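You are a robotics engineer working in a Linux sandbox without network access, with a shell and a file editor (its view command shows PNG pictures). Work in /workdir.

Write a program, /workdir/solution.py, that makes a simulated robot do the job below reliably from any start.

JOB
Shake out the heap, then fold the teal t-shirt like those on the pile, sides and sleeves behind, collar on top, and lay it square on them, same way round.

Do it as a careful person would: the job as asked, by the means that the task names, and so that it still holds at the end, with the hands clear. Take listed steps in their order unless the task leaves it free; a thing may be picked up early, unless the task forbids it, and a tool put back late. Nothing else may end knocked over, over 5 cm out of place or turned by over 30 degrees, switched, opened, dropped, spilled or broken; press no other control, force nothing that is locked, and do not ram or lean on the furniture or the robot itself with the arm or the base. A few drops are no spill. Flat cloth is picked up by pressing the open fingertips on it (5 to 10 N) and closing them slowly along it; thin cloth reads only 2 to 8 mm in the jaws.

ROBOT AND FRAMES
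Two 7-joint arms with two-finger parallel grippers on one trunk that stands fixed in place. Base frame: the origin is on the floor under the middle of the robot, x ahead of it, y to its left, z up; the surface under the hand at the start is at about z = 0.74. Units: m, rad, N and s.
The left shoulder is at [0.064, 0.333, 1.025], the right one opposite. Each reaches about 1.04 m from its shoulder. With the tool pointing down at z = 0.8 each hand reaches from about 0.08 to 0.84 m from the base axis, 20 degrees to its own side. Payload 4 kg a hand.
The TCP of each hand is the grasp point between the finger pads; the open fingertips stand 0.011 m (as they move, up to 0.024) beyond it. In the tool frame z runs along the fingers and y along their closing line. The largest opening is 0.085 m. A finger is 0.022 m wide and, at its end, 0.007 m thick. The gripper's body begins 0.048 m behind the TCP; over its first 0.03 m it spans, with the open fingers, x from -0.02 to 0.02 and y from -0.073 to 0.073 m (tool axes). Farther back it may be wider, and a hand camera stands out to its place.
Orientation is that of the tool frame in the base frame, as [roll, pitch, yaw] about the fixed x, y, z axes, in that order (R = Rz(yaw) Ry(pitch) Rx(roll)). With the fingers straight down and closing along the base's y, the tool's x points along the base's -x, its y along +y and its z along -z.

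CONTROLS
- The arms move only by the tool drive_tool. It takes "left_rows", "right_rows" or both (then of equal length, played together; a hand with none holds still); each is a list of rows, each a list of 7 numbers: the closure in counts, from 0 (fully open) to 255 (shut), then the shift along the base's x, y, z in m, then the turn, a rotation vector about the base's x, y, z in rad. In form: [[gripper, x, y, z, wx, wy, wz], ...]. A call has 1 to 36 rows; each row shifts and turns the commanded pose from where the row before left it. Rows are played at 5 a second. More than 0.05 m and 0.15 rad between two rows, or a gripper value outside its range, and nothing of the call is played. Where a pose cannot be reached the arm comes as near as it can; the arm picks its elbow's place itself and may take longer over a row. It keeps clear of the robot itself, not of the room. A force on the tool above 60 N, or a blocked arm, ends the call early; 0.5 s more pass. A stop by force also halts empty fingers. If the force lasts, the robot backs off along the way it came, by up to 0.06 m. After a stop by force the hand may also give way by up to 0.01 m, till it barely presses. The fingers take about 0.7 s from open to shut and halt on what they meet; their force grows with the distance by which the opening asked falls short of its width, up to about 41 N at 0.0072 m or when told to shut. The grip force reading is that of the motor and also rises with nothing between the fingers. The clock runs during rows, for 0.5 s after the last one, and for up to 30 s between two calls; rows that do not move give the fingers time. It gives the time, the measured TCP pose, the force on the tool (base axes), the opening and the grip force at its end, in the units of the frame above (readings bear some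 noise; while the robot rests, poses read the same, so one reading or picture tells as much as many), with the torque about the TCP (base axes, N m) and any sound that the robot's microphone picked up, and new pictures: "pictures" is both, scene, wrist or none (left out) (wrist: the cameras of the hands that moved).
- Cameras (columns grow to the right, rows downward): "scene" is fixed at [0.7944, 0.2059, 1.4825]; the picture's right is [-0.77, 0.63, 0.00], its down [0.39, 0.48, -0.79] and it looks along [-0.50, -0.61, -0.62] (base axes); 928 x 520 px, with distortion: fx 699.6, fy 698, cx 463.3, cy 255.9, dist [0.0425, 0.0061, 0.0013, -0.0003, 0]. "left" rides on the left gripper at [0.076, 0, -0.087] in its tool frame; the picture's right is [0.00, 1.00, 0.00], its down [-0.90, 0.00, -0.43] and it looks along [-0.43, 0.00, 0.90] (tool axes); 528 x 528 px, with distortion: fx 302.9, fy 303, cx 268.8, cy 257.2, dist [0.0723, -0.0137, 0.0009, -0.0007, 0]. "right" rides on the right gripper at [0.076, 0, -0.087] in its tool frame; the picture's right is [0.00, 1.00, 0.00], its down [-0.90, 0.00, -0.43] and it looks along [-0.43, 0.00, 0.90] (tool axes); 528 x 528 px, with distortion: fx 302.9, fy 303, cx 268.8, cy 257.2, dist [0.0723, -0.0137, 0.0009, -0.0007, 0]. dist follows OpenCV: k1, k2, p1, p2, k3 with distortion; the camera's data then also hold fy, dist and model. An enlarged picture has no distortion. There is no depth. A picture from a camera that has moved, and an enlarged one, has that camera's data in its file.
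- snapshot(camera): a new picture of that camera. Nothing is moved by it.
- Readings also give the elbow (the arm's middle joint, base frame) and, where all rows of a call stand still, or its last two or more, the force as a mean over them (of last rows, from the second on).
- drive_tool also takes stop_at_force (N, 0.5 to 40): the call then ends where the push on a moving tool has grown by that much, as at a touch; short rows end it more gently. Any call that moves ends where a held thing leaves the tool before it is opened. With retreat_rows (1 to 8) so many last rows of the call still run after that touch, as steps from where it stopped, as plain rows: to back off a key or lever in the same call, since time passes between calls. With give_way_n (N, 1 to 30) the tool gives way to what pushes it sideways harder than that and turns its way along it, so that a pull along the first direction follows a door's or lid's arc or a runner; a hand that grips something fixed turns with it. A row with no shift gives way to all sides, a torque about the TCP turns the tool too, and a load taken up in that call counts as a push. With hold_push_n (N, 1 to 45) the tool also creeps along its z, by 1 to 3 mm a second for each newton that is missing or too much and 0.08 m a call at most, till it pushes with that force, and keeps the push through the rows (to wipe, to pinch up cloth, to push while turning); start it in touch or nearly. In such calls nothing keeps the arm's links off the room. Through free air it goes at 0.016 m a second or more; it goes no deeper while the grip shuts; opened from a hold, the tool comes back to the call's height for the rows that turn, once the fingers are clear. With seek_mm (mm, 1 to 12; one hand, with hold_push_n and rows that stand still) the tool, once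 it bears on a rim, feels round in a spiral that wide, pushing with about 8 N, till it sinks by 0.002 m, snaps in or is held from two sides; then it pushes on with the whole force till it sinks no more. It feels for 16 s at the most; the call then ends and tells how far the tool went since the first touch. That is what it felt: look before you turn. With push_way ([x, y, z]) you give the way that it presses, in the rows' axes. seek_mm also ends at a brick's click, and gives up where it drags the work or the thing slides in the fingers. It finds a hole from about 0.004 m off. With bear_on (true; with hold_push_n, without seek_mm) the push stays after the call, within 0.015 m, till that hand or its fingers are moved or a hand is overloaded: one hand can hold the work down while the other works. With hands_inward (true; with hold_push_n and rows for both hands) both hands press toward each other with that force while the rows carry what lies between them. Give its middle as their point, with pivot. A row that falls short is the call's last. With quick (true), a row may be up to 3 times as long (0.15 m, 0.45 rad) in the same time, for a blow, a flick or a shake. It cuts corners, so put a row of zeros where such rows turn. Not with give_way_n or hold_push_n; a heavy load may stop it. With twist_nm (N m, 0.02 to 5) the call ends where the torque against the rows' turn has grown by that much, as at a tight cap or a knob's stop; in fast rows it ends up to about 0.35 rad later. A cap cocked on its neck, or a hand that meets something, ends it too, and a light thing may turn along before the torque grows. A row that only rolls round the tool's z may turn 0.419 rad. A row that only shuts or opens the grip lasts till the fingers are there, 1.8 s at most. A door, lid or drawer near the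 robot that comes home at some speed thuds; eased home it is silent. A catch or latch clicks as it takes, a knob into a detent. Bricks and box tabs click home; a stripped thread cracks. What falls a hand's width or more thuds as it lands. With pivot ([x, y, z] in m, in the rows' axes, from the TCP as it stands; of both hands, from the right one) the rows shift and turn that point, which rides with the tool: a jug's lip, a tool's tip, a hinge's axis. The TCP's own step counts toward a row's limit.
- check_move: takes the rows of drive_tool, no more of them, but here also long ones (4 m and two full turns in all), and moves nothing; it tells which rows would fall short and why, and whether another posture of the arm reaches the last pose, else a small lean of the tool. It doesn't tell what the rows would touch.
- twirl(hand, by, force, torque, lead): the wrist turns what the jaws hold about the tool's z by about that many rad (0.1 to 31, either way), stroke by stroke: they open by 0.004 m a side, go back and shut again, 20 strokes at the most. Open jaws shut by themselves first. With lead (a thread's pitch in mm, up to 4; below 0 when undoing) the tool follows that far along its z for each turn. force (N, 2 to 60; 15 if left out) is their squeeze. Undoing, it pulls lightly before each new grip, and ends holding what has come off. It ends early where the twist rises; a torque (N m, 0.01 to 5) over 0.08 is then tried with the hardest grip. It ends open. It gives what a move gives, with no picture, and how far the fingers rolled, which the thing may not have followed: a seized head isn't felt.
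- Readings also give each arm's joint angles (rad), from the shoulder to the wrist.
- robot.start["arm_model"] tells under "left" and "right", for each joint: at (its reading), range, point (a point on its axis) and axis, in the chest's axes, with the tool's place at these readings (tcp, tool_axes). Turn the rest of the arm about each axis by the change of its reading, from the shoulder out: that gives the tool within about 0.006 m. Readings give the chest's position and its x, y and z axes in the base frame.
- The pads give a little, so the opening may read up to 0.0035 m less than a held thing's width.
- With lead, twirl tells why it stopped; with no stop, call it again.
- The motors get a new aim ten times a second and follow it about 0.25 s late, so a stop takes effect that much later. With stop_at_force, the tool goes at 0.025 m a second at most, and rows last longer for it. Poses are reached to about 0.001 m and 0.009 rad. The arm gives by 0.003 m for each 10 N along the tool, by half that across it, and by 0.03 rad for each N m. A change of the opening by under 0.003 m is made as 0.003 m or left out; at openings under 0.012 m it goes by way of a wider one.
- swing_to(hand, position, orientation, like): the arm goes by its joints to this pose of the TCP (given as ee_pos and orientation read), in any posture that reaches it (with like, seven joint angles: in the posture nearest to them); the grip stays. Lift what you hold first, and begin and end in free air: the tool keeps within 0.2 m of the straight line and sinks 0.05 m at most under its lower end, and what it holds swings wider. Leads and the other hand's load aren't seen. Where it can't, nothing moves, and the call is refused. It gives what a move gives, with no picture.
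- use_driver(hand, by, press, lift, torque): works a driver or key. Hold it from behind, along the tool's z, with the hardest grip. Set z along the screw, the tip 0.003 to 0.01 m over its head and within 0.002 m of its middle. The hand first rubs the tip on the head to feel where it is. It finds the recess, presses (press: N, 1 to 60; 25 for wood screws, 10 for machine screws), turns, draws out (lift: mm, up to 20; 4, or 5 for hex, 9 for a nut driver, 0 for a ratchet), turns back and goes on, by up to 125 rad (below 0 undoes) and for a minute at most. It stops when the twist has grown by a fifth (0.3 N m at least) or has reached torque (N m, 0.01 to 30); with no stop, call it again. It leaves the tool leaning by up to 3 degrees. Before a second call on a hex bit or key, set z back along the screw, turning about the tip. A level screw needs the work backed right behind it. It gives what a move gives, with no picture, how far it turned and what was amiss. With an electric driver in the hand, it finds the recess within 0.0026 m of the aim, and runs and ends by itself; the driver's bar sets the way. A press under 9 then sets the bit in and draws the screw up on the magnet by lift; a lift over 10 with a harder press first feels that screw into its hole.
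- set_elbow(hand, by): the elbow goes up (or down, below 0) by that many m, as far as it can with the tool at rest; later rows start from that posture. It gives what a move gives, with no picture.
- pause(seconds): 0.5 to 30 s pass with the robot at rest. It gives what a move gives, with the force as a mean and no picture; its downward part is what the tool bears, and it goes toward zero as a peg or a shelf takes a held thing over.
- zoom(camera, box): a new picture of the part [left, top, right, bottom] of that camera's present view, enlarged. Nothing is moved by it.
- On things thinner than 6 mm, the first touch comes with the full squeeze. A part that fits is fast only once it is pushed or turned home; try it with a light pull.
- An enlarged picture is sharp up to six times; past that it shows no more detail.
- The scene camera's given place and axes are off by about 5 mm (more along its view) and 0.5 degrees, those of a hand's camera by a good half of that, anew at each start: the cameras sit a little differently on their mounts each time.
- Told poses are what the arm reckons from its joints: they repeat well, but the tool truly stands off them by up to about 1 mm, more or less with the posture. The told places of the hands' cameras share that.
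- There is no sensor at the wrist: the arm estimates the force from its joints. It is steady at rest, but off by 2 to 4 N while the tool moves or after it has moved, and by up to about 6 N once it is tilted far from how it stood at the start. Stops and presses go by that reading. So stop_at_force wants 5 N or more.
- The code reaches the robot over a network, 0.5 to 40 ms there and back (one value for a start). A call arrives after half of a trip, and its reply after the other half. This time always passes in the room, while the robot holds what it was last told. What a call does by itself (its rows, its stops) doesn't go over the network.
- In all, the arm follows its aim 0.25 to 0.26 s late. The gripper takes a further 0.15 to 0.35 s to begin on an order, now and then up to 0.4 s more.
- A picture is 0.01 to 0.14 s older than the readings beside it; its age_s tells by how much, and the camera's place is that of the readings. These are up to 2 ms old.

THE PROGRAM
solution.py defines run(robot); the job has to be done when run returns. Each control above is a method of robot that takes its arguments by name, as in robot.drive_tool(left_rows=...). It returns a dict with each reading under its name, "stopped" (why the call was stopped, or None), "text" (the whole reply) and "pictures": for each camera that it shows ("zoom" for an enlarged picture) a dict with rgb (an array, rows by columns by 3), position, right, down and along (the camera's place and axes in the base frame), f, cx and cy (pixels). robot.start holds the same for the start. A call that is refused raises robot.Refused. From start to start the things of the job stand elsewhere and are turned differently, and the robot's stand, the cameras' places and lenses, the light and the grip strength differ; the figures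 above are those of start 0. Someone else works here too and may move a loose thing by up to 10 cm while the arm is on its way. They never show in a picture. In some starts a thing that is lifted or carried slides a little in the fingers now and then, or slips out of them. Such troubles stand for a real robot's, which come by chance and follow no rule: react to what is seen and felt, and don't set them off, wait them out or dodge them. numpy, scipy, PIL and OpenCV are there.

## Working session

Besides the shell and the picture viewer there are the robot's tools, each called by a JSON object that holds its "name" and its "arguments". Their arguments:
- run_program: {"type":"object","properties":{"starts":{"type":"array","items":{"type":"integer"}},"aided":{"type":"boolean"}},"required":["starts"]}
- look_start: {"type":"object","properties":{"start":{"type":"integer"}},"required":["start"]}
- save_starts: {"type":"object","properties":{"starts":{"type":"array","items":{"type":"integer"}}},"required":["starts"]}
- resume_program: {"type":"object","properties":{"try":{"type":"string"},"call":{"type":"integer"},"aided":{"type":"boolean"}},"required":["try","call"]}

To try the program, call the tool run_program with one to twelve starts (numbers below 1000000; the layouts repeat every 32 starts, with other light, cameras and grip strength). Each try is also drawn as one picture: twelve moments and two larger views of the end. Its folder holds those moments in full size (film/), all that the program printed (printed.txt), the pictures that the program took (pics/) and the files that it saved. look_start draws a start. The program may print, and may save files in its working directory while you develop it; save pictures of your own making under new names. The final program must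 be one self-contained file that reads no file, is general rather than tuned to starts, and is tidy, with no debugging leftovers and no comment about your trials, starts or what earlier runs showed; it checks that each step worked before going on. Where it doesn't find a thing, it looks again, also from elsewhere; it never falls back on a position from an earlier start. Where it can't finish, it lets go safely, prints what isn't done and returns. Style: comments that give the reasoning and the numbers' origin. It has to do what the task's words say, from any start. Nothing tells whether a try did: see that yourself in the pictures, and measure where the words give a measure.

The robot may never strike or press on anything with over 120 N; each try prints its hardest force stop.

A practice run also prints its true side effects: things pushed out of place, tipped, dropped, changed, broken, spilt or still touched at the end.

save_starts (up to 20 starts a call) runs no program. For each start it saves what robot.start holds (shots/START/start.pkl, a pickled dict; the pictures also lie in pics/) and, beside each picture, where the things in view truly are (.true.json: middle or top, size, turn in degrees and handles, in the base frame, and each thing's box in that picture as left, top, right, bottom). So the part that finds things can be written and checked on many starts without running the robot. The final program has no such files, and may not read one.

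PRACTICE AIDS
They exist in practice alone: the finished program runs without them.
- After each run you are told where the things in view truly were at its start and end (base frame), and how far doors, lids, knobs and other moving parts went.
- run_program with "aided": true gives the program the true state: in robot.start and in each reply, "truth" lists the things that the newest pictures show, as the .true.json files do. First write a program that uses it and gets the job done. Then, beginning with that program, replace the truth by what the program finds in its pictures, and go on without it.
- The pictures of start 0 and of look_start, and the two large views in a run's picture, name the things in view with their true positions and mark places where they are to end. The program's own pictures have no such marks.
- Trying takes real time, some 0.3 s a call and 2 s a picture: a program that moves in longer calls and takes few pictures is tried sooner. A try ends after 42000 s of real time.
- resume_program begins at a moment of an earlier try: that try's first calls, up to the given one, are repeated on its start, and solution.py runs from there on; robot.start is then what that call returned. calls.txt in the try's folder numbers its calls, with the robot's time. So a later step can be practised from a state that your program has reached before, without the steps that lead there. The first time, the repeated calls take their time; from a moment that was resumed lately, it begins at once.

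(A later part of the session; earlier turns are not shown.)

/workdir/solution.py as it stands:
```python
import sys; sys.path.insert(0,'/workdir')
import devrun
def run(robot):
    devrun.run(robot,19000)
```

```bash
cd /workdir; sed -n 420,760p fold.py
```

```text
                    break
            for hand in paths:
                track[hand] += list(points[hand][1:])
        done, last, stops = 0, len(track[hand]) - 1, 0
        while done < last:
            upto = done + int(np.ceil((last - done) / np.ceil((last - done) / MOST_ROWS)))
            rows = {hand: self.rows(hand, track[hand][done + 1:upto + 1]) for hand in paths}
            steps = np.vstack(list(rows.values()))
            quick = (np.linalg.norm(steps[:, 1:4], axis=1).max() > 0.0499
                     or np.linalg.norm(steps[:, 4:], axis=1).max() > 0.1499)
            stopped = self.drive(rows, quick=bool(quick))['stopped']
            misses = [sum(np.linalg.norm(track[hand][i][:3] - self.tip(hand)) for hand in paths)
                      for i in range(done + 1, upto + 1)]
            # A row that can't be reached also ends a call, without counting as a stop.
            stopped = stopped or misses[-1] > 0.03 and 'a hand fell short of its aim'
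            done = done + 1 + int(np.argmin(misses)) if stopped else upto
            stops += bool(stopped)
            for hand in paths:
                self.at[hand] = np.append(self.tip(hand), track[hand][done][3:]) if stopped else track[hand][done]
            self.check_hold()
            if stopped and (stops > 3 or 'force' in stopped or 'block' in stopped):
                raise Setback(stopped)

    def still(self, hands, rows=1, **options):
        """Open the fingers or press, with no shift of the hands' own."""
        self.drive({hand: [self.row(hand)] * rows for hand in hands}, **options)

    def open(self, hands, opening=WIDE):
        """The fingers open with the next rows."""
        self.opening.update(dict.fromkeys(hands, opening))
        self.holding -= set(hands)

    def close(self, hands, opening, reached, **options):
        """Close the fingers towards an opening.  Tells whether they got within reached, without a stop.

        A row that only works the grip waits for the fingers to come to rest, which in soft cloth can
        take so long that the controller breaks the call off.  Rows that quiver by 0.0012 don't wait.
        """
        self.opening.update(dict.fromkeys(hands, opening))
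        rows = {hand: [self.row(hand, (0.0012, 0, 0)), self.row(hand, (-0.0012, 0, 0))] * 2 for hand in hands}
        for _ in range(5):
            if self.drive(rows, **options)['stopped']:
                return False
            if max(self.state[hand + '_width'] for hand in hands) < reached:
                return True
        return False

    def shut(self, hands):
        """Shut the fingers and check that they hold cloth, of which a thick wad reads 0.009."""
        for _ in range(2):
            if self.close(hands, 0, 0.011):
                break
        self.holding |= set(hands)
        self.check_hold()

    def pinch(self, targets, opening, unsure=0.0):
        """Pick up flat cloth: press the open fingertips on it at the targets and close them along it.

        Where something may stand higher than the targets, by unsure, the hands feel their way down.
        """
        self.opening.update(dict.fromkeys(targets, opening))
        paths = {}
        for hand, point in targets.items():
            # The fingertips draw back as they open, and tilted ones touch with an edge first.
            slant = np.linalg.norm(self.pose(hand, point)[1].apply([0, 0, 1])[:2])
            gap = 0.0105 - 0.013 * (opening / WIDE) ** 2 + 0.011 * slant + unsure
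            paths[hand] = [point + [0, 0, gap + height, 0, 0] for height in (0.08, 0.04, 0.012, 0)]
        self.move(paths, 0.4)
        if unsure:
            depths = np.linspace(0, unsure, int(unsure / 0.02) + 2)[1:]
            self.drive({hand: self.rows(hand, [path[-1] - [0, 0, depth, 0, 0] for depth in depths])
                        for hand, path in paths.items()}, stop_at_force=7)
        press = dict(hold_push_n=PUSH, push_way=[0, 0, -1])
        for _ in range(8):
            self.still(targets, 4, **press)
            if min(self.state[hand + '_contact_force'][2] for hand in targets) < PUSH - 3.5:
                continue
            # The push is kept down to 0.013, since to a smaller opening the jaws go by way of a wider one.
            if self.close(targets, 0.013, 0.017, **press):
                break
            # Fingers that stick and slip read as a dropped thing; press again from where they stand.
            self.opening.update({hand: max(self.state[hand + '_width'], 0.013) for hand in targets})
        else:
            raise Setback('the fingers found nothing to press on')
        for hand in targets:
            self.at[hand] = np.append(self.tip(hand), self.at[hand][3:])
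        self.shut(targets)

    def release(self, hands):
        """Open only a little, so that the fingers don't push the cloth about, and rise."""
        self.open(hands, 0.035)
        self.still(hands)
        self.move({hand: [self.at[hand] + [0, 0, 0.1, 0, 0]] for hand in hands})

    def shake(self, hands):
        stroke = np.array([0, 0, 0.1, 0, 0])
        self.move({hand: [self.at[hand] - stroke, self.at[hand]] * 2 + [self.at[hand]] * 2 for hand in hands}, 0.55)

    def photo(self, hand, picture=None):
        other = OTHER[hand]
        tcp, turn = self.tcp(other)
        joints = [self.shoulder[other], np.array(self.state[other + '_elbow']),
                  tcp - turn.apply([0, 0, WRIST_TO_TCP]), tcp - turn.apply([0, 0, 0.02])]
        balls = [(point, 0.06) for a, b in zip(joints, joints[1:]) for point in np.linspace(a, b, 10)]
        balls += [(tcp + turn.apply(place), 0.05) for place in ([0.08, 0, -0.11], [0, 0.04, -0.06], [0, -0.04, -0.06])]
        return Photo(picture or self.call('snapshot', camera=hand)['pictures'][hand], balls)

    def swing(self, hand, point, inward=0.0):
        """Go by the joints into the working posture: elbow up, or turned inward by so many rad.

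        Rows let the elbow drift, by 0.1 sideways when the hand makes half a turn.
        """
        position, turn = self.pose(hand, point)
        self.call('swing_to', hand=hand, position=position.tolist(), orientation=turn.as_euler('xyz').tolist(),
                  like=[inward, 0.3, inward, 1.2, 0, 1.2, 0])
        self.at[hand] = np.append(self.tip(hand), point[3:])

    def unpark(self, points):
        """From the start posture, which has the cameras on the near side, to the working one."""
        rows = {}
        for hand, y in zip(HANDS, (0.15, -0.26)):
            # Half a turn swings the camera past the hand's right, so first get clear of the wall.
            shift = (np.array([0.45, y, 1.15]) - self.tcp(hand)[0]) / 8
            rows[hand] = [self.row(hand, shift)] * 8
        self.drive(rows, quick=True)
        for hand, point in points.items():
            self.swing(hand, point)


# ----------------------------------------------------------------------- the job

class Job:
    def __init__(self, robot):
        self.arms = Arms(robot)
        self.began = time.monotonic()
        self.photos = []
        self.pile = None        # pose of the print on the pile's top shirt
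        self.wall = None        # y of the wall
        self.right = None       # y where the working strip ends on the wall's side
        self.near = None        # x where it ends on the robot's side
        self.hang = DIAGONAL    # how far the shirt is expected to hang from the hand that holds it
        self.setbacks = 0       # in a row
        self.on_pile = False

    def time_used(self):
        return (time.monotonic() - self.began) / TIME_ALLOWED

    # -- looking

    def lookouts(self):
        """Both cameras about 0.65 above the table, one over the pile and one over the strip beside it."""
        left, right = (0.5, 0.2), (0.53, -0.25)
        if self.right is not None:
            left, right = (max(self.pile[0] + 0.05, 0.42), self.pile[1]), (0.53, self.right + 0.26)
        return {'left': spot(left, 1.25, 0, 15), 'right': spot(right, 1.28, 0, 17)}

    def look(self):
        arms = self.arms
        arms.open(HANDS)
        # Outward first: rising close to the shoulder would throw the elbow round.
        arms.move({hand: [spot(lookout, min(arms.at[hand][2] + 0.15, lookout[2]), 0, 5)]
                   for hand, lookout in self.lookouts().items()}, 0.45)
        for hand, lookout in self.lookouts().items():
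            arms.swing(hand, lookout)
        self.take_photos()

    def take_photos(self):
        self.photos = [self.arms.photo(hand) for hand in HANDS]

    def survey(self):
        """Find the pile and the wall, which bound the strip of table that is free to work on."""
        arms = self.arms
        arms.unpark(self.lookouts())
        for xy in (None, (0.42, 0.05), (0.42, 0.35), (0.62, 0.2)):
            if xy:
                arms.move({'left': [spot(xy, 1.2, 0, 15)]}, 0.4)
            self.take_photos()
            self.pile = find_pile(self.photos, None)
            if self.pile is not None:
                break
        else:
            raise LookupError('the pile of folded shirts was not found')
        wall = find_wall(self.photos[1], self.pile)
        # If it isn't seen, allow no more room than the shirt needs.
        self.wall = self.pile[1] - 0.66 if wall is None else wall
        # Farther from the pile than 0.70 the left arm could not help.
        self.right = max(self.wall, self.pile[1] - 0.70)
        # The pile stands at the table's edge, and the hands come no nearer than 0.26.
        self.near = max(0.26, self.pile[0] - 0.17)

    def pile_area(self, margin):
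        """The pile with its board and the shirt below, which stand out by up to 0.015."""
        return area_of(placed(self.pile, band(-0.12, 0.27, 0.153)), margin)

    def by_pile(self, xy, margin):
        return sample(self.pile_area(margin), [xy])[0] > 0.5

    def shirt_view(self, photos, height=TABLE + 0.004):
        """The map without the pile, which has the shirt's colour, and with the shirt as its only cloth."""
        view = TopView(photos, height).hide(self.pile_area(0.015))
        # Seen at a slant, the pile's top also hides or mimics cloth beside it.
        corners = np.c_[placed(self.pile, band(-0.12, 0.26, 0.15)), np.full(4, PILE_TOP)]
        for photo in photos:
            stretch = (photo.eye[2] - height) / (photo.eye[2] - PILE_TOP)
            view.hide(area_of((photo.eye + (corners - photo.eye) * stretch)[:, :2], 0.005))
        parts = blobs(view.cloth, 0.004)
        if not parts:
            raise Setback('the shirt is not in view')
        return view.hide(view.cloth & ~parts[0])

    def find_shirt(self):
        """The map of the shirt, or None if it lies on the pile."""
        for shift in (None, (0.17, 0.1), (-0.08, 0.15)):
            if shift:
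                self.arms.move({hand: [lookout + [*shift, 0, 0, 0]] for hand, lookout in self.lookouts().items()}, 0.4)
                self.photos += [self.arms.photo(hand) for hand in HANDS]
            try:
                return self.shirt_view(self.photos)
            except Setback:
                pass
        if not self.flaw():
            raise LookupError('the shirt is nowhere on the table')

    def pinchable(self, view, margin):
        """The points of cloth, that far from its edge, where the open fingers have room and table under them."""
        room = ~self.pile_area(0.025) & (GRID[..., 1] > self.wall + 0.085) & (GRID[..., 0] > self.near)
        points = GRID[view.cloth & room & (view.clearance() > margin)]
        if not len(points):
            raise Setback('no part of the shirt can be pinched')
        return points

    def nearest(self, view, xy, margin):
        points = self.pinchable(view, margin)
        return points[np.linalg.norm(points - xy, axis=1).argmin()]

    def tip_hold(self, view, direction, inset):
        """The point that far inside the tip of cloth that reaches farthest in a direction."""
        points = GRID[cv2.morphologyEx(view.cloth.astype(np.uint8), cv2.MORPH_OPEN, disc(CELL)) > 0]
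        tip = points[np.argmax(points @ direction)]
        # Half-way round a small arc about the tip lies the middle of the cloth behind it.
        arc = points[abs(np.linalg.norm(points - tip, axis=1) - 0.02) < CELL]
        return self.nearest(view, tip + inset * heading(bearing(arc.mean(0) - tip if len(arc) else -direction)), 0)

    # -- taking hold

    def pinch(self, targets, opening):
        """Near the pile a finger might come down on its edge."""
        near_pile = any(self.by_pile(point[:2], 0.05) for point in targets.values())
        self.arms.pinch(targets, opening, PILE_TOP - TABLE if near_pile else 0)

    def take_tip(self, hand, direction, watch):
        """Look from watch and pinch the tip that reaches farthest in a direction; after a miss, a little deeper."""
        arms = self.arms
        for misses in range(3):
            arms.open([hand])
            if np.linalg.norm(arms.at[hand] - watch) > 0.01:
                arms.move({hand: [watch]}, 0.4)
            xy = self.tip_hold(self.shirt_view([arms.photo(hand)], TABLE + 0.006), direction, TIP_INSET + 0.01 * misses)
            if OTHER[hand] in arms.holding and np.linalg.norm(xy - arms.at[OTHER[hand]][:2]) < 0.19:
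                raise Setback('the tip lies too close to the hand that holds the shirt')
            try:
                return self.pinch({hand: arms.facing(hand, xy, TABLE)}, TIP_OPENING + 0.008 * misses)
            except Setback:
                if misses == 2:
                    raise

    def waiting(self):
        """Where each hand is out of the other's way."""
        return {'left': [spot((0.5, self.pile[1] + 0.08), 1.15, -30, 15)],
                'right': [spot((0.68, self.right + 0.11), 1.15, 0, 15)]}

    def grasp(self):
        """The right hand takes the shirt from the table, however it lies."""
        arms = self.arms

        def thickest(view):
            # The open hand is 0.073 wide on either side.
            depth = view.clearance() * view.cloth * np.where(GRID[..., 1] < self.wall + 0.11, 1e-3, 1)
            return np.maximum(GRID[depth > 0.9 * depth.max()].mean(0), [0.3, self.wall + 0.11])

        view = self.shirt_view(self.photos, TABLE + 0.06)
        if view.cloth.sum() * CELL ** 2 < 0.06:
            # Look again from close by, since the heap may have been moved meanwhile.
            arms.move({**self.waiting(), 'right': [arms.facing('right', thickest(view), 1.02, 20)]}, 0.4)
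            xy = thickest(self.shirt_view([arms.photo('right')], TABLE + 0.06))
            # So small a heap stands about 0.14 high: shut the fingers in its top layers.
            arms.move({'right': [arms.facing('right', xy, TABLE + height) for height in (0.18, 0.08)]}, 0.3)
            try:
                self.hang = FROM_INSIDE
                return arms.shut(['right'])
            except Setback:
                self.look()
        # A shirt that lies loose is taken by a tip, so that one corner hangs lowest.  From its own left sleeve
        # the shaking out ends face up; once spread, that is the far sleeve if the print shows, else the near one.
        # After a miss another tip is tried.
        view = self.shirt_view(self.photos)
        turn = 50 * (self.setbacks % 4)
        way = heading(-turn if view.shows_print() else turn - 160)
        points, middle = self.pinchable(view, 0.01), GRID[view.cloth].mean(0)
        reach = np.linalg.norm(points - arms.shoulder['right'][:2], axis=1)
        xy = points[np.argmax(points @ way - 3 * np.maximum(reach - 0.9, 0))]
        watch = arms.facing('right', np.maximum(xy - [0.05, 0], [0.42, self.wall + 0.12]), 1.05, 15)
        arms.move({**self.waiting(), 'right': [watch]}, 0.4)
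        self.hang = DIAGONAL
        self.take_tip('right', heading(bearing(xy - middle)), watch)

    def take_back(self, xy, hang):
        """The right hand takes hold of a shirt that is folded amiss, on the table or on the pile."""
        arms = self.arms
        arms.move({'left': [spot((0.5, self.pile[1] + 0.25), 1.2, -10, 15)],
                   'right': [arms.facing('right', xy - [0.1, 0.15], 1.05)]}, 0.4)
        self.hang = hang
        # A shirt on the pile stands up to 0.06 high.
        z = PILE_TOP - 0.01 if self.by_pile(xy, 0) else TABLE
        arms.pinch({'right': arms.facing('right', xy, z)}, TIP_OPENING, 0.07)
        self.on_pile = False

    def take_collar(self, pose):
        """No other layer lies under the collar, and from its left side the shaking out ends face up.
        After a miss the hand goes farther in."""
        self.take_back(placed(pose, (0.215 - 0.025 * self.setbacks, 0.06)), FROM_COLLAR)

    def take_off_pile(self):
        poses = TopView(self.photos[:1], PILE_TOP + 0.015).prints(self.pile[2])
        if poses:
            self.take_collar(poses[0])
        else:
            self.take_back(placed(self.pile, (0.07, 0)), FROM_INSIDE)

    # -- shaking out

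    def trail(self, holder):
        """Shake the shirt and trail it onto the table; the other hand takes the tip that hung lowest.
        Tells whether the two hands now hold the ends of a diagonal."""
        arms, taker = self.arms, OTHER[holder]
        # Each arm draws away from the robot and off to its own side, which leaves the tip free.
        x, y, angle = {'left': (0.47, 0.34, 27), 'right': (0.53, 0.47, -44)}[holder]
        start, way = np.array([x, self.right + y]), heading(angle)
        arms.open([taker])
        arms.move({taker: self.waiting()[taker],
                   holder: [arms.facing(holder, (arms.at[holder][:2] + start) / 2, 1.15, 20)]}, 0.4)
```

```bash
cd /workdir; sed -n 760,1063p fold.py; cat logbot.py
```

```text
                   holder: [arms.facing(holder, (arms.at[holder][:2] + start) / 2, 1.15, 20)]}, 0.4)
        arms.move({holder: [arms.facing(holder, start, TABLE + max(self.hang, 0.66) + 0.08)]}, 0.4)
        arms.shake([holder])
        # The tip must touch down moving, or the cloth would settle on top of it.  Friction then holds
        # the trailing cloth in a catenary, so the hand goes on sideways farther than down.
        path = [arms.facing(holder, start + distance * way, TABLE + max(self.hang - drop, 0.1))
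                for distance, drop in ((0.02, -0.03), (0.2, 0.07), (0.48, 0.32))]
        watch = arms.facing(taker, start + 0.09 * way, 1.05, 20)
        arms.move({holder: path, taker: [arms.at[taker]] * 2 + [watch]})
        # If the shirt was too short to reach the table, the next trail has to go lower.
        whole, self.hang = self.hang == DIAGONAL, self.hang - 0.15
        self.take_tip(taker, -way, watch)
        self.hang = DIAGONAL
        # Only a diagonal touches down early enough to lie 0.265 behind the hand.  The left hand needs the very
        # corner of the hem, since from beside it the shirt hangs in ridges; that makes 0.43 or more.
        behind = np.linalg.norm(self.span()[:2])
        print(f'tip {behind:.3f} behind')  # DEV
        if whole and behind > {'left': 0.36, 'right': 0.265}[holder] and holder in arms.holding:
            return True
        arms.open([holder])
        return False

    def span(self):
        return self.arms.at['left'][:3] - self.arms.at['right'][:3]

    def carry(self, span, line):
        """Move the held line, which is span long; each entry gives the right hand's xy, the bearing
        of the left hand from it, and the height.  Both hands turn with the line."""
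        arms, paths = self.arms, {hand: [] for hand in HANDS}
        for xy, angle, height in line:
            for hand, distance in zip(HANDS, (span, 0)):
                at = xy + distance * heading(angle)
                # The wad under the fingertips is up to 0.02 thick and must not drag the pile along.
                z = max(TABLE + height, PILE_TOP + 0.035 if self.by_pile(at, 0.04) else 0)
                paths[hand].append(spot(at, z, arms.at[hand][3] + wrapped(angle - bearing(self.span()))))
        arms.move(paths)

    def lay(self, span, depth, y, end, stretch=0.0):
        """Lift the shirt by both hands, span apart, so that it hangs by depth, shake it, wider by stretch,
        and draw it flat onto the table.  The right hand goes along y and ends at x = end."""
        arms = self.arms
        # Cloth doesn't slide, so the draw must be as long as the hang and the bend where it lands,
        # as far as the left arm reaches and the table's depth of 0.8 allows.
        shoulder = arms.shoulder['left']
        reach = shoulder[0] + np.sqrt(1.03 ** 2 - (y + span - shoulder[1]) ** 2 - (TABLE + depth - shoulder[2]) ** 2)
        far = min(end + depth + 0.04, reach, self.near + 0.7)
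        paths = {}
        for hand, offset in zip(HANDS, (span + stretch, 0)):
            top = spot((min(far, 0.82), y + offset), TABLE + depth + 0.1, -10)
            paths[hand] = [arms.at[hand] * 0.7 + top * 0.3 + [0, 0, 0.05, 0, 0], top]
        arms.move(paths, 0.35)
        arms.shake(HANDS)
        self.carry(span, [((far, y), 90, depth + 0.01)])
        self.carry(span, [((far + share * (end - far), y), 90, height)
                          for share, height in ((0.3, 0.76 * depth), (0.73, 0.33 * depth), (1, 0.05))])

    def take_sleeve(self):
        """The shirt lies doubled on its diagonal.  The right hand takes the free sleeve.  Tells whether
        the left hand holds the hem corner below it, and the shirt will land face up from these two."""
        arms = self.arms
        ends = {hand: arms.at[hand][:2] for hand in HANDS}
        arms.release(['right'])
        arms.open(['right'])
        watch = spot((ends['right'][0] + 0.24, self.right + 0.36), 1.15, 0, 20)
        arms.move({'right': [spot((0.5, self.right + 0.2), 1.0, 0), watch]}, 0.4)
        # Only the part with the collar and the free sleeve shows its true outline.
        view = self.shirt_view([arms.photo('right')]).hide(GRID[..., 0] < ends['right'][0] + 0.15)
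        fits = []
        for hand, side in zip(HANDS, (1, -1)):
            # If this hand has the hem corner, the shirt's axis lies about 50 degrees off the draw,
            # and the slack has let the shirt fall about 0.05 outward and 0.07 towards that hand.
            corner = ends[hand] + (0.05, 0.07 * side)
            guesses = [(*(corner + (dx, dy) - placed((0, 0, -side * angle), (HEM, side * SEAM))), -side * angle)
                       for angle in range(35, 66, 5) for dx in np.arange(-0.1, 0.07, 0.02)
                       for dy in np.arange(-0.08, 0.09, 0.02)]
            pose, agreement = view.fit(SHIRT, guesses)
            sleeve_off = np.linalg.norm(placed(pose, (SLEEVE_TIP[0], side * SLEEVE_TIP[1]))
                                        - self.tip_hold(view, heading(pose[2] + 90 * side), 0))
            inside = area_of(placed(pose, SHIRT)) & view.known
            overlap = (inside & view.cloth).sum() / (inside | view.cloth).sum()
            print(f'sleeve fit {side} {pose.round(2)} agreement {agreement:.2f} off {sleeve_off:.3f} overlap {overlap:.2f} ahead {pose[0] - corner[0]:.3f}')  # DEV
            plausible = abs(pose[2] + 47 * side) < 17 and pose[0] > corner[0]
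            if plausible and agreement > 0.5 and overlap > 0.9 and sleeve_off < 0.05:
                fits.append((agreement, side, pose[2] + 90 * side))
        # Where nothing fits, the right hand mostly had the collar, and then a sleeve lies ahead on its right.
        _, side, direction = max(fits, default=(0, 0, -35))
        # Lifting the sleeve turns this part over, so it has to show its back now.
        print(f'side {side}, print {view.print.sum() * CELL ** 2 / PRINT_AREA:.2f}')  # DEV
        if side != 1 or view.shows_print():
            arms.release(['left'])
            arms.move({'left': self.waiting()['left']}, 0.4)
        self.take_tip('right', heading(direction), watch)
        return 'left' in arms.holding

    def shake_out(self):
        """Pass the shirt on to the other hand.  Once the hands have its diagonal, spread it."""
        if self.trail('right' if 'right' in self.arms.holding else 'left'):
            # The trailed cloth has 0.08 or more of slack.  Doubled on the diagonal it hangs by 0.46.
            span = min(np.linalg.norm(self.span()) + 0.07, 0.65)
            self.lay(span, 0.47, self.right + 0.105, max(self.near + 0.02, self.pile[0] - 0.11))
            if self.take_sleeve():
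                # From its side the shirt hangs by 0.67.  Shaken with that edge taut, it lets its folds fall out.
                self.lay(SIDE_SPAN, 0.67, self.right + 0.14, self.near + 0.015, 0.03)
                self.arms.release(HANDS)

    # -- folding

    def spread_pose(self, view):
        """The shirt's pose, if it lies face up with the cross fold flat from seam to seam.  Shallow creases
        and a tucked collar fall out as it is lifted; a deep ridge pulls a seam 0.03 or more out of line."""
        for pose in view.prints(SPREAD_TURN):
            middle = placed(pose, (CROSS_FOLD, 0))
            seams = np.array([view.extent(middle, pose[2] + turn) for turn in (90, -90)])
            body = view.covered(placed(pose, band(CROSS_FOLD - 0.1, 0.1, 0.2)))
            creased = view.creased(placed(pose, band(CROSS_FOLD - 0.05, 0.05, 0.2)))
            sleeve = view.covered(placed(pose, np.array([*SLEEVE, SHOULDER]) * [1, -1]))
            print(f'spread at {pose.round(3)}: seams {seams.round(3)} body {body:.2f} creased {creased:.3f} sleeve {sleeve:.2f}')  # DEV
            flat = abs(seams - SEAM).max() < 0.026 and body > 0.95 and creased < 0.045 and sleeve > 0.3
            if flat and abs(pose[2] - SPREAD_TURN) < 22:
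                return pose

    def halved_pose(self, view):
        """The shirt's pose, if it lies beside the pile with its hem behind."""
        for pose in view.prints(HALVED_TURN):
            if (abs(pose[2] - HALVED_TURN) < 22 and not self.by_pile(pose[:2], 0)
                    and view.extent(placed(pose, (0, -SIDE_FOLD)), pose[2] + 180) < 0.19):
                return pose

    def squared_up(self, view, pose):
        """The halved shirt's pose with its axis through the collar, if it lies well enough to go on."""
        collar = view.collar(pose)
        if collar is None:
            return None
        pose = pose + [0, 0, bearing(collar)]
        fold = -view.extent(placed(pose, (0, -SIDE_FOLD)), pose[2] + 180)
        seam = view.extent(placed(pose, (FOLD_EDGE + 0.04, 0)), pose[2] - 90)
        creased = view.creased(placed(pose, [(-0.09, 0), (0.15, 0), (0.15, -0.17), (-0.09, -0.17)]))
        print(f'halved at {pose.round(3)}: fold {fold:.3f} seam {seam:.3f} creased {creased:.3f}')  # DEV
        # The hands laid the cross fold square to HALVED_TURN; 8 degrees off that is 0.02 at its ends.
        square = abs(pose[2] - HALVED_TURN) < 8 and (abs(collar - (0.234, 0)) < (0.018, 0.035)).all()
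        if square and abs(fold - FOLD_EDGE) < 0.03 and abs(seam - SEAM) < 0.035 and creased < 0.04:
            return pose

    def fold_across(self, view, pose):
        """Lift the shirt by both side seams on the cross fold and draw it down with the collar half on top."""
        arms = self.arms
        middle = placed(pose, (CROSS_FOLD, 0))
        targets = {}
        for hand, angle in zip(HANDS, (pose[2] + 90, pose[2] - 90)):
            xy = middle + (view.extent(middle, angle) - 0.025) * heading(angle)
            # The fingers close across the fold, unless the hand has to tilt: then they must close level.
            near = np.linalg.norm(xy - arms.shoulder[hand][:2]) < 0.68
            targets[hand] = spot(xy, TABLE, pose[2] + 90) if near else arms.facing(hand, xy, TABLE)
        # The turn that follows would carry the right elbow to the wall, so it starts 0.9 rad inward.
        arms.swing('right', spot(targets['right'][:2] + [0.05, -0.05], 1.0, targets['right'][3]), 0.9)
        self.pinch(targets, SEAM_OPENING)
        # The collar ends turned to the right, which brings the right side fold within both hands' reach.
        angle, length = HALVED_TURN + 90, COLLAR - FOLD_EDGE
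        span = np.linalg.norm(self.span())
        end = np.array([max(self.near + 0.03, 0.31), self.right + 0.265])
        start = np.array([0.74, self.right + 0.105])
        pivot = start + span * heading(angle)
        turning = [(pivot - span * heading(a), a, length + 0.06) for a in (25, 48, angle)]
        self.carry(span, [(arms.at['right'][:2] + [0.03, 0], bearing(self.span()), 0.2)] + turning)
        self.carry(span, [(start, angle, length)])
        # Once the hem touches, the hands go sideways farther than down, to draw it out flat underneath.
        self.carry(span, [(start + share * (end - start), angle, height)
                          for share, height in ((0.22, 0.26), (0.6, 0.17), (0.95, 0.045), (1, 0.02))])
        arms.release(HANDS)

    def fold_onto_pile(self, view, pose):
        """Lift the halved shirt by its right side fold and lower it onto the pile in a zigzag."""
        arms = self.arms
        fold = -view.extent(placed(pose, (0, -SIDE_FOLD)), pose[2] + 180)
        # The right hand is as near the shoulder as it can be with the hem still under it; the hem
        # would hang askew otherwise.
        holds = {'left': fold + 0.022, 'right': min(2 * fold - HEM - 0.02, 0.16)}
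        self.pinch({hand: spot(placed(pose, (x, -SIDE_FOLD)), TABLE + 0.003, pose[2]) for hand, x in holds.items()},
                   FOLD_OPENING)

        def follow(frames):
            # High up the right hand has to tilt; the left tilts with it to keep its camera clear.
            arms.move({hand: [spot(placed(frame, (x, y)), z, frame[2], min(60 * (z - PILE_TOP), 14) * (hand == 'left'))
                              for frame, y, z in frames] for hand, x in holds.items()})

        # Half of the gathered cloth stands above the fingertips; the rest of the width hangs below them.
        pleat = FOLD_OPENING / 2
        hang = SIDE_FOLD + SLEEVE_TIP[1] - pleat
        top = PILE_TOP + 0.006
        # A length that differs from the pile's is shared between both ends.  The rest makes up for the
        # zigzag, which leaves the top layer 0.005 to the left and turned by a degree.
        pile = np.append(placed(self.pile, ((FOLD_EDGE - fold) / 2, -0.005)), self.pile[2] - 1)
        between = (pose + pile) / 2 + [0.05, 0, 0]
        landing = 2 * SIDE_FOLD - SLEEVE_TIP[1] + 0.01
        # Peel it off the table in an arc, until it hangs free.
        follow([(pose, -SIDE_FOLD + 0.02, TABLE + 0.15), (pose + [0.05, 0, 0], -0.02, TABLE + 0.33),
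                (between, landing, top + hang + 0.04), (pile, landing, top + hang + 0.04)])
        arms.call('pause', seconds=0.5)
        # The far side lands first and is laid out past the left fold; coming back rolls that fold into place.
        follow([(pile, landing, top + hang - 0.02), (pile, 0.06, top + hang - 0.11),
                (pile, SIDE_FOLD + OVERLAY, top + 0.235)])
        follow([(pile, 0.07, top + 0.18), (pile, -SIDE_FOLD + pleat + 0.03, top + 0.06),
                (pile, -SIDE_FOLD + pleat, top + 0.02)])
        self.on_pile = True
        arms.release(HANDS)

    def flaw(self):
        """What is amiss with the top of the pile, if anything."""
        view = TopView(self.photos[:1], PILE_TOP + 0.015)
        poses = view.prints(self.pile[2])
        if not poses:
            return 'its print does not show whole'
        askew = np.linalg.norm(placed(poses[0], FOLDED) - placed(self.pile, FOLDED), axis=1).max()
        creased = view.creased(placed(self.pile, band(-0.09, 0.16, 0.115)))
        # How far the cloth reaches past each of the pile's four edges, as those show from above.
        lengthwise, across = np.linspace((-0.13, 0), (0.26, 0), 80), np.linspace((0, -0.16), (0, 0.16), 65)
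        edges = [(lengthwise, 90, 0.138), (lengthwise, -90, 0.138), (across, 180, 0.109), (across, 0, COLLAR)]
        past = [np.array([view.extent(start, self.pile[2] + turn) for start in placed(self.pile, starts)]) - edge
                for starts, turn, edge in edges]
        print(f'on the pile at {own(self.pile, poses[0][:2]).round(3)} {poses[0][2] - self.pile[2]:.1f}: askew {askew:.3f} creased {creased:.3f} {view.creased(placed(self.pile, band(0.12, 0.2, 0.1))):.3f} past', [(round(1000 * np.median(p)), round(1000 * p.max())) for p in past])  # DEV
        # The print's place is true to 0.005; its angle only to 2 degrees, which is 0.01 at the corners.
        if np.hypot(*(poses[0] - self.pile)[:2]) > 0.022 or askew > 0.04 or max(map(np.median, past)) > 0.022:
            return 'it does not lie square on the others'
        # Each half of an edge is taken by itself, so that a slight slant doesn't count.
        if max(half.max() - max(np.median(half), 0) for side in past for half in np.array_split(side, 2)) > 0.016:
            return 'a part of it sticks out'
        if creased > 0.02:
            return 'it is not smooth'

    # -- the whole

    def work_on_table(self, view):
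        """Take the step that the shirt is ready for."""
        # The right camera sees all of a halved shirt; a seam between two pictures would skew its angle.
        single = TopView(self.photos[1:2], TABLE + 0.006)
        if (halved := self.halved_pose(single)) is not None:
            if (pose := self.squared_up(single, halved)) is not None:
                self.fold_onto_pile(single, pose)
            else:
                self.take_collar(halved)
        elif (pose := self.spread_pose(view)) is not None:
            self.fold_across(view, pose)
        else:
            self.grasp()

    def step(self):
        """Look at the shirt and do what its state calls for.  Tells whether the work is at an end."""
        self.look()
        if not self.on_pile:
            self.pile = find_pile(self.photos, self.pile)
            view = self.find_shirt()
            if view is None:
                self.take_off_pile()
            else:
                self.work_on_table(view)
            return False
        flaw = self.flaw()
        # Beginning again takes a fifth of the time allowed, or a third with setbacks.
        if flaw and self.time_used() < 0.6:
            print('folding it again, since', flaw)
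            self.take_off_pile()
            return False
        print(f'not done: the shirt is on the pile, but {flaw}' if flaw else 'done')
        return True

    def put_down(self):
        """Lay down what is still held, along the middle of the strip, and lift the hand clear."""
        arms = self.arms
        if not arms.holding:
            return
        hand = max(arms.holding)
        arms.open([OTHER[hand]])
        try:
            arms.move({OTHER[hand]: self.waiting()[OTHER[hand]]}, 0.4)
            arms.move({hand: [arms.facing(hand, (x, self.right + 0.33), TABLE + height)
                              for x, height in ((0.75, 0.55), (0.45, 0.08))]})
            arms.release([hand])
        except Setback:
            arms.open([hand])
            arms.still([hand])

    def run(self):
        self.survey()
        while self.setbacks < 9 and self.time_used() < 0.88:
            try:
                if self.arms.holding:
                    self.shake_out()
                elif self.step():
                    return
                self.setbacks = 0
            except Setback as setback:
                print('setback:', setback)
                self.setbacks += 1
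                if self.setbacks % 3 == 0:
                    self.put_down()
        print('not done: the shirt could not be folded onto the pile')
        self.put_down()


def run(robot):
    try:
        Job(robot).run()
    except (LookupError, Setback) as reason:
        print('not done:', reason)
"""development only: a robot proxy that logs every call and adds scene pictures"""
import numpy as np, time, pickle, os, builtins, traceback, sys
class Abort(BaseException): pass
def log(*a):
    with open('log.txt','a') as f: builtins.print(*a,file=f)
class Logged:
    def __init__(s,robot,wall_limit=9000,scene=True):
        s.r=robot; s.start=robot.start; s.Refused=robot.Refused; s.n=0; s.t0=time.time(); s.L=[]; s.limit=wall_limit; s.scene=scene; s.T=None
    def __getattr__(s,name):
        def call(**k):
            if time.time()-s.t0>s.limit: raise Abort('wall time')
            where='<'.join(f.name for f in traceback.extract_stack()[::-1] if f.filename.endswith(('fold.py','solution.py')) and f.name not in('call','drive','run','<listcomp>','<dictcomp>'))
            if name=='drive_tool' and s.scene: k.setdefault('pictures','scene')
            s.n+=1; t=time.time()
            try: r=getattr(s.r,name)(**k)
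            except s.Refused as e: log(f'#{s.n} {name} {where} REFUSED {e}'); s.L.append((name,k,None,where)); raise
            s.L.append((name,k,{a:b for a,b in r.items() if a!='pictures'},where)); pickle.dump(s.L,open('log.pkl','wb'))
            n=len(k.get('left_rows',k.get('right_rows',[])))
            log(f"#{s.n} {name}[{n}] {where} t={r.get('time')} wall={time.time()-s.t0:.0f}(+{time.time()-t:.0f}) stop={r.get('stopped')}")
            if name not in('snapshot','zoom'):
                for h in('left','right'):
                    if name=='drive_tool' and h+'_rows' not in k and r[h+'_width']>0.02: continue
                    log('   ',h[0],r[h+'_ee_pos'],'w',r[h+'_width'],'F',r[h+'_contact_force'],'q',np.round(r[h+'_joint angles'],2).tolist(),'e',np.round(r[h+'_elbow'],2).tolist())
                for l in r['text'].split('\n'):
                    if (':' not in l or l.split(':')[0] not in r) and 'allow a turn' not in l and l.strip() and 'picture' not in l: log('    >',l[:240])
            for t in r.get('truth',[]):
                if t['name']=='teal t-shirt': s.T=t; log('    T',t.get('own_corners'),t.get('neck'),t.get('lies_open'),t.get('top_z'))
            return r
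        return call
def start_number(): return int(os.getcwd().split('start')[-1].split('_')[0])
```

{"name": "run_program", "arguments": {"starts": [132,133,134,136,140,141,142,143,145,147,149,150], "aided": true}}

```text
start 132: the program ran to its end; ended at 412 s after 248 calls; force stops 0; side effects: shop tee is still touched; picture: runs/017_start132/film.png
truly, at the start (base frame, m): teal t-shirt middle [0.533, -0.398, 0.786], its own corners (two of the hem, then the upper outer ends) [[0.427, -0.38, 0.742], [0.462, -0.39, 0.741], [0.448, -0.46, 0.77], [0.445, -0.446, 0.744]], the middle of its top edge [0.595, -0.405, 0.819], 13% lying open; folded teal t-shirt middle [0.411, 0.213, 0.775], turned -97.0 degrees; folded teal t-shirt middle [0.426, 0.199, 0.755], turned -99.0 degrees; stock board middle [0.419, 0.208, 0.743], turned -98.0 degrees
truly, at the end (base frame, m): teal t-shirt middle [0.742, -0.253, 0.838], its own corners (two of the hem, then the upper outer ends) [[0.837, -0.191, 0.742], [0.593, 0.022, 0.741], [0.656, -0.243, 0.746], [0.877, -0.354, 1.182]], the middle of its top edge [0.855, -0.344, 0.799], 26% lying open; stock board middle [0.418, 0.208, 0.743], turned -98.0 degrees; folded teal t-shirt middle [0.426, 0.199, 0.755], turned -99.0 degrees; folded teal t-shirt middle [0.411, 0.213, 0.775], turned -97.0 degrees

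start 133: the program ran to its end; ended at 428 s after 250 calls; force stops 0; side effects: shop tee is still touched; picture: runs/017_start133/film.png
truly, at the start (base frame, m): teal t-shirt middle [0.639, -0.449, 0.786], its own corners (two of the hem, then the upper outer ends) [[0.542, -0.402, 0.742], [0.573, -0.422, 0.741], [0.54, -0.485, 0.77], [0.541, -0.471, 0.744]], the middle of its top edge [0.696, -0.473, 0.819], 13% lying open; folded teal t-shirt middle [0.473, 0.202, 0.775], turned -89.0 degrees; folded teal t-shirt middle [0.491, 0.195, 0.755], turned -92.0 degrees; stock board middle [0.482, 0.198, 0.743], turned -90.0 degrees
truly, at the end (base frame, m): teal t-shirt middle [0.765, -0.25, 0.836], its own corners (two of the hem, then the upper outer ends) [[0.832, -0.374, 0.789], [0.865, -0.359, 1.173], [0.726, -0.281, 0.741], [0.662, -0.066, 0.741]], the middle of its top edge [0.673, -0.187, 0.742], 22% lying open; folded teal t-shirt middle [0.491, 0.195, 0.755], turned -92.0 degrees; stock board middle [0.481, 0.198, 0.743], turned -90.0 degrees; folded teal t-shirt middle [0.473, 0.202, 0.775], turned -89.0 degrees

start 134: the program ran to its end; ended at 459 s after 277 calls; force stops 0; side effects: none; picture: runs/017_start134/film.png
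truly, at the start (base frame, m): teal t-shirt middle [0.598, -0.326, 0.786], its own corners (two of the hem, then the upper outer ends) [[0.498, -0.288, 0.742], [0.53, -0.305, 0.741], [0.503, -0.37, 0.77], [0.503, -0.356, 0.744]], the middle of its top edge [0.658, -0.345, 0.818], 12% lying open; folded teal t-shirt middle [0.465, 0.175, 0.775], turned -98.0 degrees; folded teal t-shirt middle [0.48, 0.162, 0.755], turned -100.0 degrees; stock board middle [0.473, 0.169, 0.743], turned -99.0 degrees
truly, at the end (base frame, m): teal t-shirt middle [0.453, 0.177, 0.799], its own corners (two of the hem, then the upper outer ends) [[0.599, 0.175, 0.787], [0.578, 0.127, 0.796], [0.511, 0.223, 0.802], [0.495, 0.127, 0.786]], the middle of its top edge [0.636, 0.152, 0.788], 27% lying open; yellow towel middle [0.661, 0.581, 0.762], its own corners [[0.713, 0.693, 0.747], [0.617, 0.68, 0.741], [0.6, 0.623, 0.749], [0.739, 0.489, 0.741]], 20% lying open; folded teal t-shirt middle [0.48, 0.162, 0.755], turned -100.0 degrees; folded teal t-shirt middle [0.448, 0.182, 0.775], turned -101.0 degrees; stock board middle [0.473, 0.169, 0.743], turned -99.0 degrees

start 136: the program ran to its end; ended at 384 s after 235 calls; force stops 0; side effects: none; picture: runs/017_start136/film.png
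truly, at the start (base frame, m): teal t-shirt middle [0.597, -0.413, 0.786], its own corners (two of the hem, then the upper outer ends) [[0.506, -0.355, 0.742], [0.535, -0.379, 0.741], [0.495, -0.437, 0.77], [0.497, -0.423, 0.744]], the middle of its top edge [0.651, -0.444, 0.818], 13% lying open; folded teal t-shirt middle [0.415, 0.089, 0.775], turned -86.0 degrees; folded teal t-shirt middle [0.431, 0.086, 0.755], turned -89.0 degrees; stock board middle [0.423, 0.085, 0.743], turned -87.0 degrees
truly, at the end (base frame, m): teal t-shirt middle [0.396, 0.088, 0.799], its own corners (two of the hem, then the upper outer ends) [[0.514, 0.12, 0.787], [0.548, 0.066, 0.788], [0.449, 0.15, 0.805], [0.45, 0.051, 0.786]], the middle of its top edge [0.573, 0.099, 0.787], 27% lying open; yellow towel middle [0.611, 0.531, 0.762], its own corners [[0.663, 0.642, 0.747], [0.567, 0.63, 0.741], [0.55, 0.573, 0.749], [0.689, 0.439, 0.741]], 20% lying open; folded teal t-shirt middle [0.414, 0.089, 0.775], turned -86.0 degrees; folded teal t-shirt middle [0.431, 0.086, 0.755], turned -89.0 degrees; stock board middle [0.423, 0.085, 0.743], turned -87.0 degrees

start 140: the program ran to its end; ended at 389 s after 237 calls; force stops 0; side effects: shop tee is still touched; picture: runs/017_start140/film.png
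truly, at the start (base frame, m): teal t-shirt middle [0.658, -0.351, 0.786], its own corners (two of the hem, then the upper outer ends) [[0.551, -0.337, 0.742], [0.587, -0.346, 0.741], [0.576, -0.416, 0.77], [0.572, -0.402, 0.744]], the middle of its top edge [0.72, -0.356, 0.818], 12% lying open; folded teal t-shirt middle [0.475, 0.158, 0.775], turned -95.0 degrees; folded teal t-shirt middle [0.491, 0.144, 0.755], turned -98.0 degrees; stock board middle [0.483, 0.153, 0.743], turned -96.0 degrees
truly, at the end (base frame, m): teal t-shirt middle [0.718, -0.054, 1.045], its own corners (two of the hem, then the upper outer ends) [[0.749, -0.125, 1.13], [0.657, 0.134, 1.253], [0.802, -0.262, 1.267], [0.635, -0.091, 0.742]], the middle of its top edge [0.757, -0.251, 0.89], 15% lying open

start 141: the program ran to its end; ended at 413 s after 245 calls; force stops 0; side effects: shop tee is still touched; picture: runs/017_start141/film.png
truly, at the start (base frame, m): teal t-shirt middle [0.627, -0.281, 0.786], its own corners (two of the hem, then the upper outer ends) [[0.52, -0.281, 0.742], [0.556, -0.285, 0.741], [0.554, -0.356, 0.77], [0.549, -0.343, 0.744]], the middle of its top edge [0.689, -0.277, 0.819], 13% lying open
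truly, at the end (base frame, m): teal t-shirt middle [0.536, 0.034, 1.116], its own corners (two of the hem, then the upper outer ends) [[0.531, 0.044, 1.59], [0.625, 0.02, 1.136], [0.501, 0.065, 0.791], [0.562, 0.03, 1.018]], the middle of its top edge [0.508, -0.01, 0.869], 6% lying open; folded teal t-shirt middle [0.422, 0.281, 0.775], turned -81.0 degrees; folded teal t-shirt middle [0.44, 0.285, 0.755], turned -83.0 degrees; stock board middle [0.432, 0.278, 0.743], turned -82.0 degrees

start 142: the program ran to its end; ended at 420 s after 250 calls; force stops 0; side effects: shop tee is still touched; picture: runs/017_start142/film.png
truly, at the start (base frame, m): teal t-shirt middle [0.612, -0.432, 0.786], its own corners (two of the hem, then the upper outer ends) [[0.505, -0.423, 0.742], [0.541, -0.43, 0.741], [0.533, -0.5, 0.77], [0.528, -0.487, 0.744]], the middle of its top edge [0.674, -0.434, 0.818], 13% lying open; folded teal t-shirt middle [0.435, 0.095, 0.775], turned -97.0 degrees; folded teal t-shirt middle [0.45, 0.082, 0.755], turned -100.0 degrees; stock board middle [0.442, 0.09, 0.743], turned -98.0 degrees
truly, at the end (base frame, m): teal t-shirt middle [0.803, -0.104, 1.148], its own corners (two of the hem, then the upper outer ends) [[0.764, -0.066, 0.928], [0.761, 0.149, 1.218], [0.819, 0.094, 0.924], [0.802, -0.485, 1.317]], the middle of its top edge [0.828, -0.266, 0.992], 14% lying open

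start 143: the program ran to its end; ended at 441 s after 265 calls; force stops 0; side effects: none; picture: runs/017_start143/film.png
truly, at the start (base frame, m): teal t-shirt middle [0.641, -0.427, 0.786], its own corners (two of the hem, then the upper outer ends) [[0.562, -0.354, 0.742], [0.586, -0.381, 0.741], [0.536, -0.432, 0.77], [0.541, -0.419, 0.744]], the middle of its top edge [0.689, -0.467, 0.819], 12% lying open; folded teal t-shirt middle [0.427, 0.169, 0.775], turned -97.0 degrees; folded teal t-shirt middle [0.442, 0.156, 0.755], turned -100.0 degrees; stock board middle [0.434, 0.164, 0.743], turned -98.0 degrees
truly, at the end (base frame, m): teal t-shirt middle [0.405, 0.172, 0.799], its own corners (two of the hem, then the upper outer ends) [[0.549, 0.164, 0.787], [0.524, 0.106, 0.787], [0.465, 0.223, 0.805], [0.459, 0.135, 0.786]], the middle of its top edge [0.583, 0.14, 0.787], 27% lying open; yellow towel middle [0.611, 0.531, 0.762], its own corners [[0.663, 0.642, 0.747], [0.567, 0.63, 0.741], [0.55, 0.573, 0.749], [0.689, 0.439, 0.741]], 20% lying open; folded teal t-shirt middle [0.441, 0.156, 0.755], turned -100.0 degrees; folded teal t-shirt middle [0.413, 0.175, 0.775], turned -99.0 degrees; stock board middle [0.434, 0.164, 0.743], turned -98.0 degrees

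start 145: the program ran to its end; ended at 443 s after 265 calls; force stops 0; side effects: shop tee is still touched; picture: runs/017_start145/film.png
truly, at the start (base frame, m): teal t-shirt middle [0.595, -0.322, 0.786], its own corners (two of the hem, then the upper outer ends) [[0.489, -0.307, 0.742], [0.524, -0.316, 0.741], [0.512, -0.386, 0.77], [0.509, -0.372, 0.744]], the middle of its top edge [0.657, -0.327, 0.818], 12% lying open; folded teal t-shirt middle [0.408, 0.29, 0.775], turned -92.0 degrees; folded teal t-shirt middle [0.425, 0.279, 0.755], turned -95.0 degrees; stock board middle [0.416, 0.286, 0.743], turned -93.0 degrees
truly, at the end (base frame, m): teal t-shirt middle [0.518, 0.015, 0.756], its own corners (two of the hem, then the upper outer ends) [[0.679, 0.157, 0.742], [0.574, -0.224, 0.742], [0.492, -0.234, 0.744], [0.65, 0.216, 0.741]], the middle of its top edge [0.69, -0.041, 0.742], 49% lying open; folded teal t-shirt middle [0.408, 0.29, 0.775], turned -92.0 degrees; folded teal t-shirt middle [0.425, 0.279, 0.755], turned -95.0 degrees; stock board middle [0.416, 0.286, 0.743], turned -93.0 degrees; yellow towel middle [0.611, 0.631, 0.762], its own corners [[0.663, 0.742, 0.747], [0.567, 0.73, 0.741], [0.55, 0.673, 0.749], [0.689, 0.539, 0.741]], 20% lying open

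start 147: the program ran to its end; ended at 449 s after 274 calls; force stops 0; side effects: shop tee is still touched; picture: runs/017_start147/film.png
truly, at the start (base frame, m): teal t-shirt middle [0.559, -0.269, 0.786], its own corners (two of the hem, then the upper outer ends) [[0.452, -0.255, 0.742], [0.488, -0.264, 0.741], [0.477, -0.334, 0.77], [0.473, -0.321, 0.744]], the middle of its top edge [0.621, -0.274, 0.818], 12% lying open; folded teal t-shirt middle [0.445, 0.224, 0.775], turned -96.0 degrees; folded teal t-shirt middle [0.46, 0.21, 0.755], turned -99.0 degrees; stock board middle [0.452, 0.219, 0.743], turned -98.0 degrees
truly, at the end (base frame, m): teal t-shirt middle [0.437, 0.0, 0.765], its own corners (two of the hem, then the upper outer ends) [[0.647, 0.042, 0.754], [0.37, 0.304, 0.787], [0.654, 0.188, 0.741], [0.269, -0.379, 0.75]], the middle of its top edge [0.582, -0.175, 0.742], 55% lying open; folded teal t-shirt middle [0.445, 0.224, 0.775], turned -96.0 degrees; folded teal t-shirt middle [0.46, 0.21, 0.755], turned -99.0 degrees; stock board middle [0.452, 0.219, 0.743], turned -98.0 degrees

start 149: the program ran to its end; ended at 407 s after 247 calls; force stops 0; side effects: none; picture: runs/017_start149/film.png
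truly, at the start (base frame, m): teal t-shirt middle [0.533, -0.393, 0.786], its own corners (two of the hem, then the upper outer ends) [[0.441, -0.339, 0.742], [0.47, -0.361, 0.741], [0.432, -0.421, 0.77], [0.434, -0.407, 0.744]], the middle of its top edge [0.589, -0.422, 0.818], 12% lying open; folded teal t-shirt middle [0.421, 0.127, 0.775], turned -92.0 degrees; folded teal t-shirt middle [0.438, 0.115, 0.755], turned -95.0 degrees; stock board middle [0.429, 0.122, 0.743], turned -93.0 degrees
truly, at the end (base frame, m): teal t-shirt middle [0.395, 0.126, 0.798], its own corners (two of the hem, then the upper outer ends) [[0.465, 0.048, 0.787], [0.554, 0.016, 0.787], [0.456, 0.18, 0.796], [0.462, 0.067, 0.786]], the middle of its top edge [0.58, 0.122, 0.787], 28% lying open; yellow towel middle [0.611, 0.531, 0.762], its own corners [[0.663, 0.642, 0.747], [0.567, 0.63, 0.741], [0.55, 0.573, 0.749], [0.689, 0.439, 0.741]], 20% lying open; folded teal t-shirt middle [0.408, 0.13, 0.775], turned -95.0 degrees; folded teal t-shirt middle [0.438, 0.115, 0.755], turned -95.0 degrees; stock board middle [0.429, 0.122, 0.743], turned -93.0 degrees

start 150: the program ran to its end; ended at 429 s after 249 calls; force stops 0; side effects: shop tee is still touched; picture: runs/017_start150/film.png
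truly, at the start (base frame, m): teal t-shirt middle [0.598, -0.414, 0.786], its own corners (two of the hem, then the upper outer ends) [[0.512, -0.349, 0.742], [0.539, -0.375, 0.741], [0.494, -0.43, 0.77], [0.498, -0.416, 0.744]], the middle of its top edge [0.65, -0.449, 0.819], 12% lying open; folded teal t-shirt middle [0.423, 0.071, 0.775], turned -92.0 degrees; folded teal t-shirt middle [0.44, 0.06, 0.755], turned -95.0 degrees; stock board middle [0.431, 0.067, 0.743], turned -93.0 degrees
truly, at the end (base frame, m): teal t-shirt middle [0.552, -0.236, 0.755], its own corners (two of the hem, then the upper outer ends) [[0.667, -0.039, 0.744], [0.308, -0.001, 0.822], [0.242, -0.445, 0.756], [0.918, -0.292, 0.741]], the middle of its top edge [0.615, -0.514, 0.742], 75% lying open; folded teal t-shirt middle [0.422, 0.066, 0.775], turned -94.0 degrees; folded teal t-shirt middle [0.439, 0.052, 0.755], turned -97.0 degrees; stock board middle [0.43, 0.061, 0.743], turned -95.0 degrees
```

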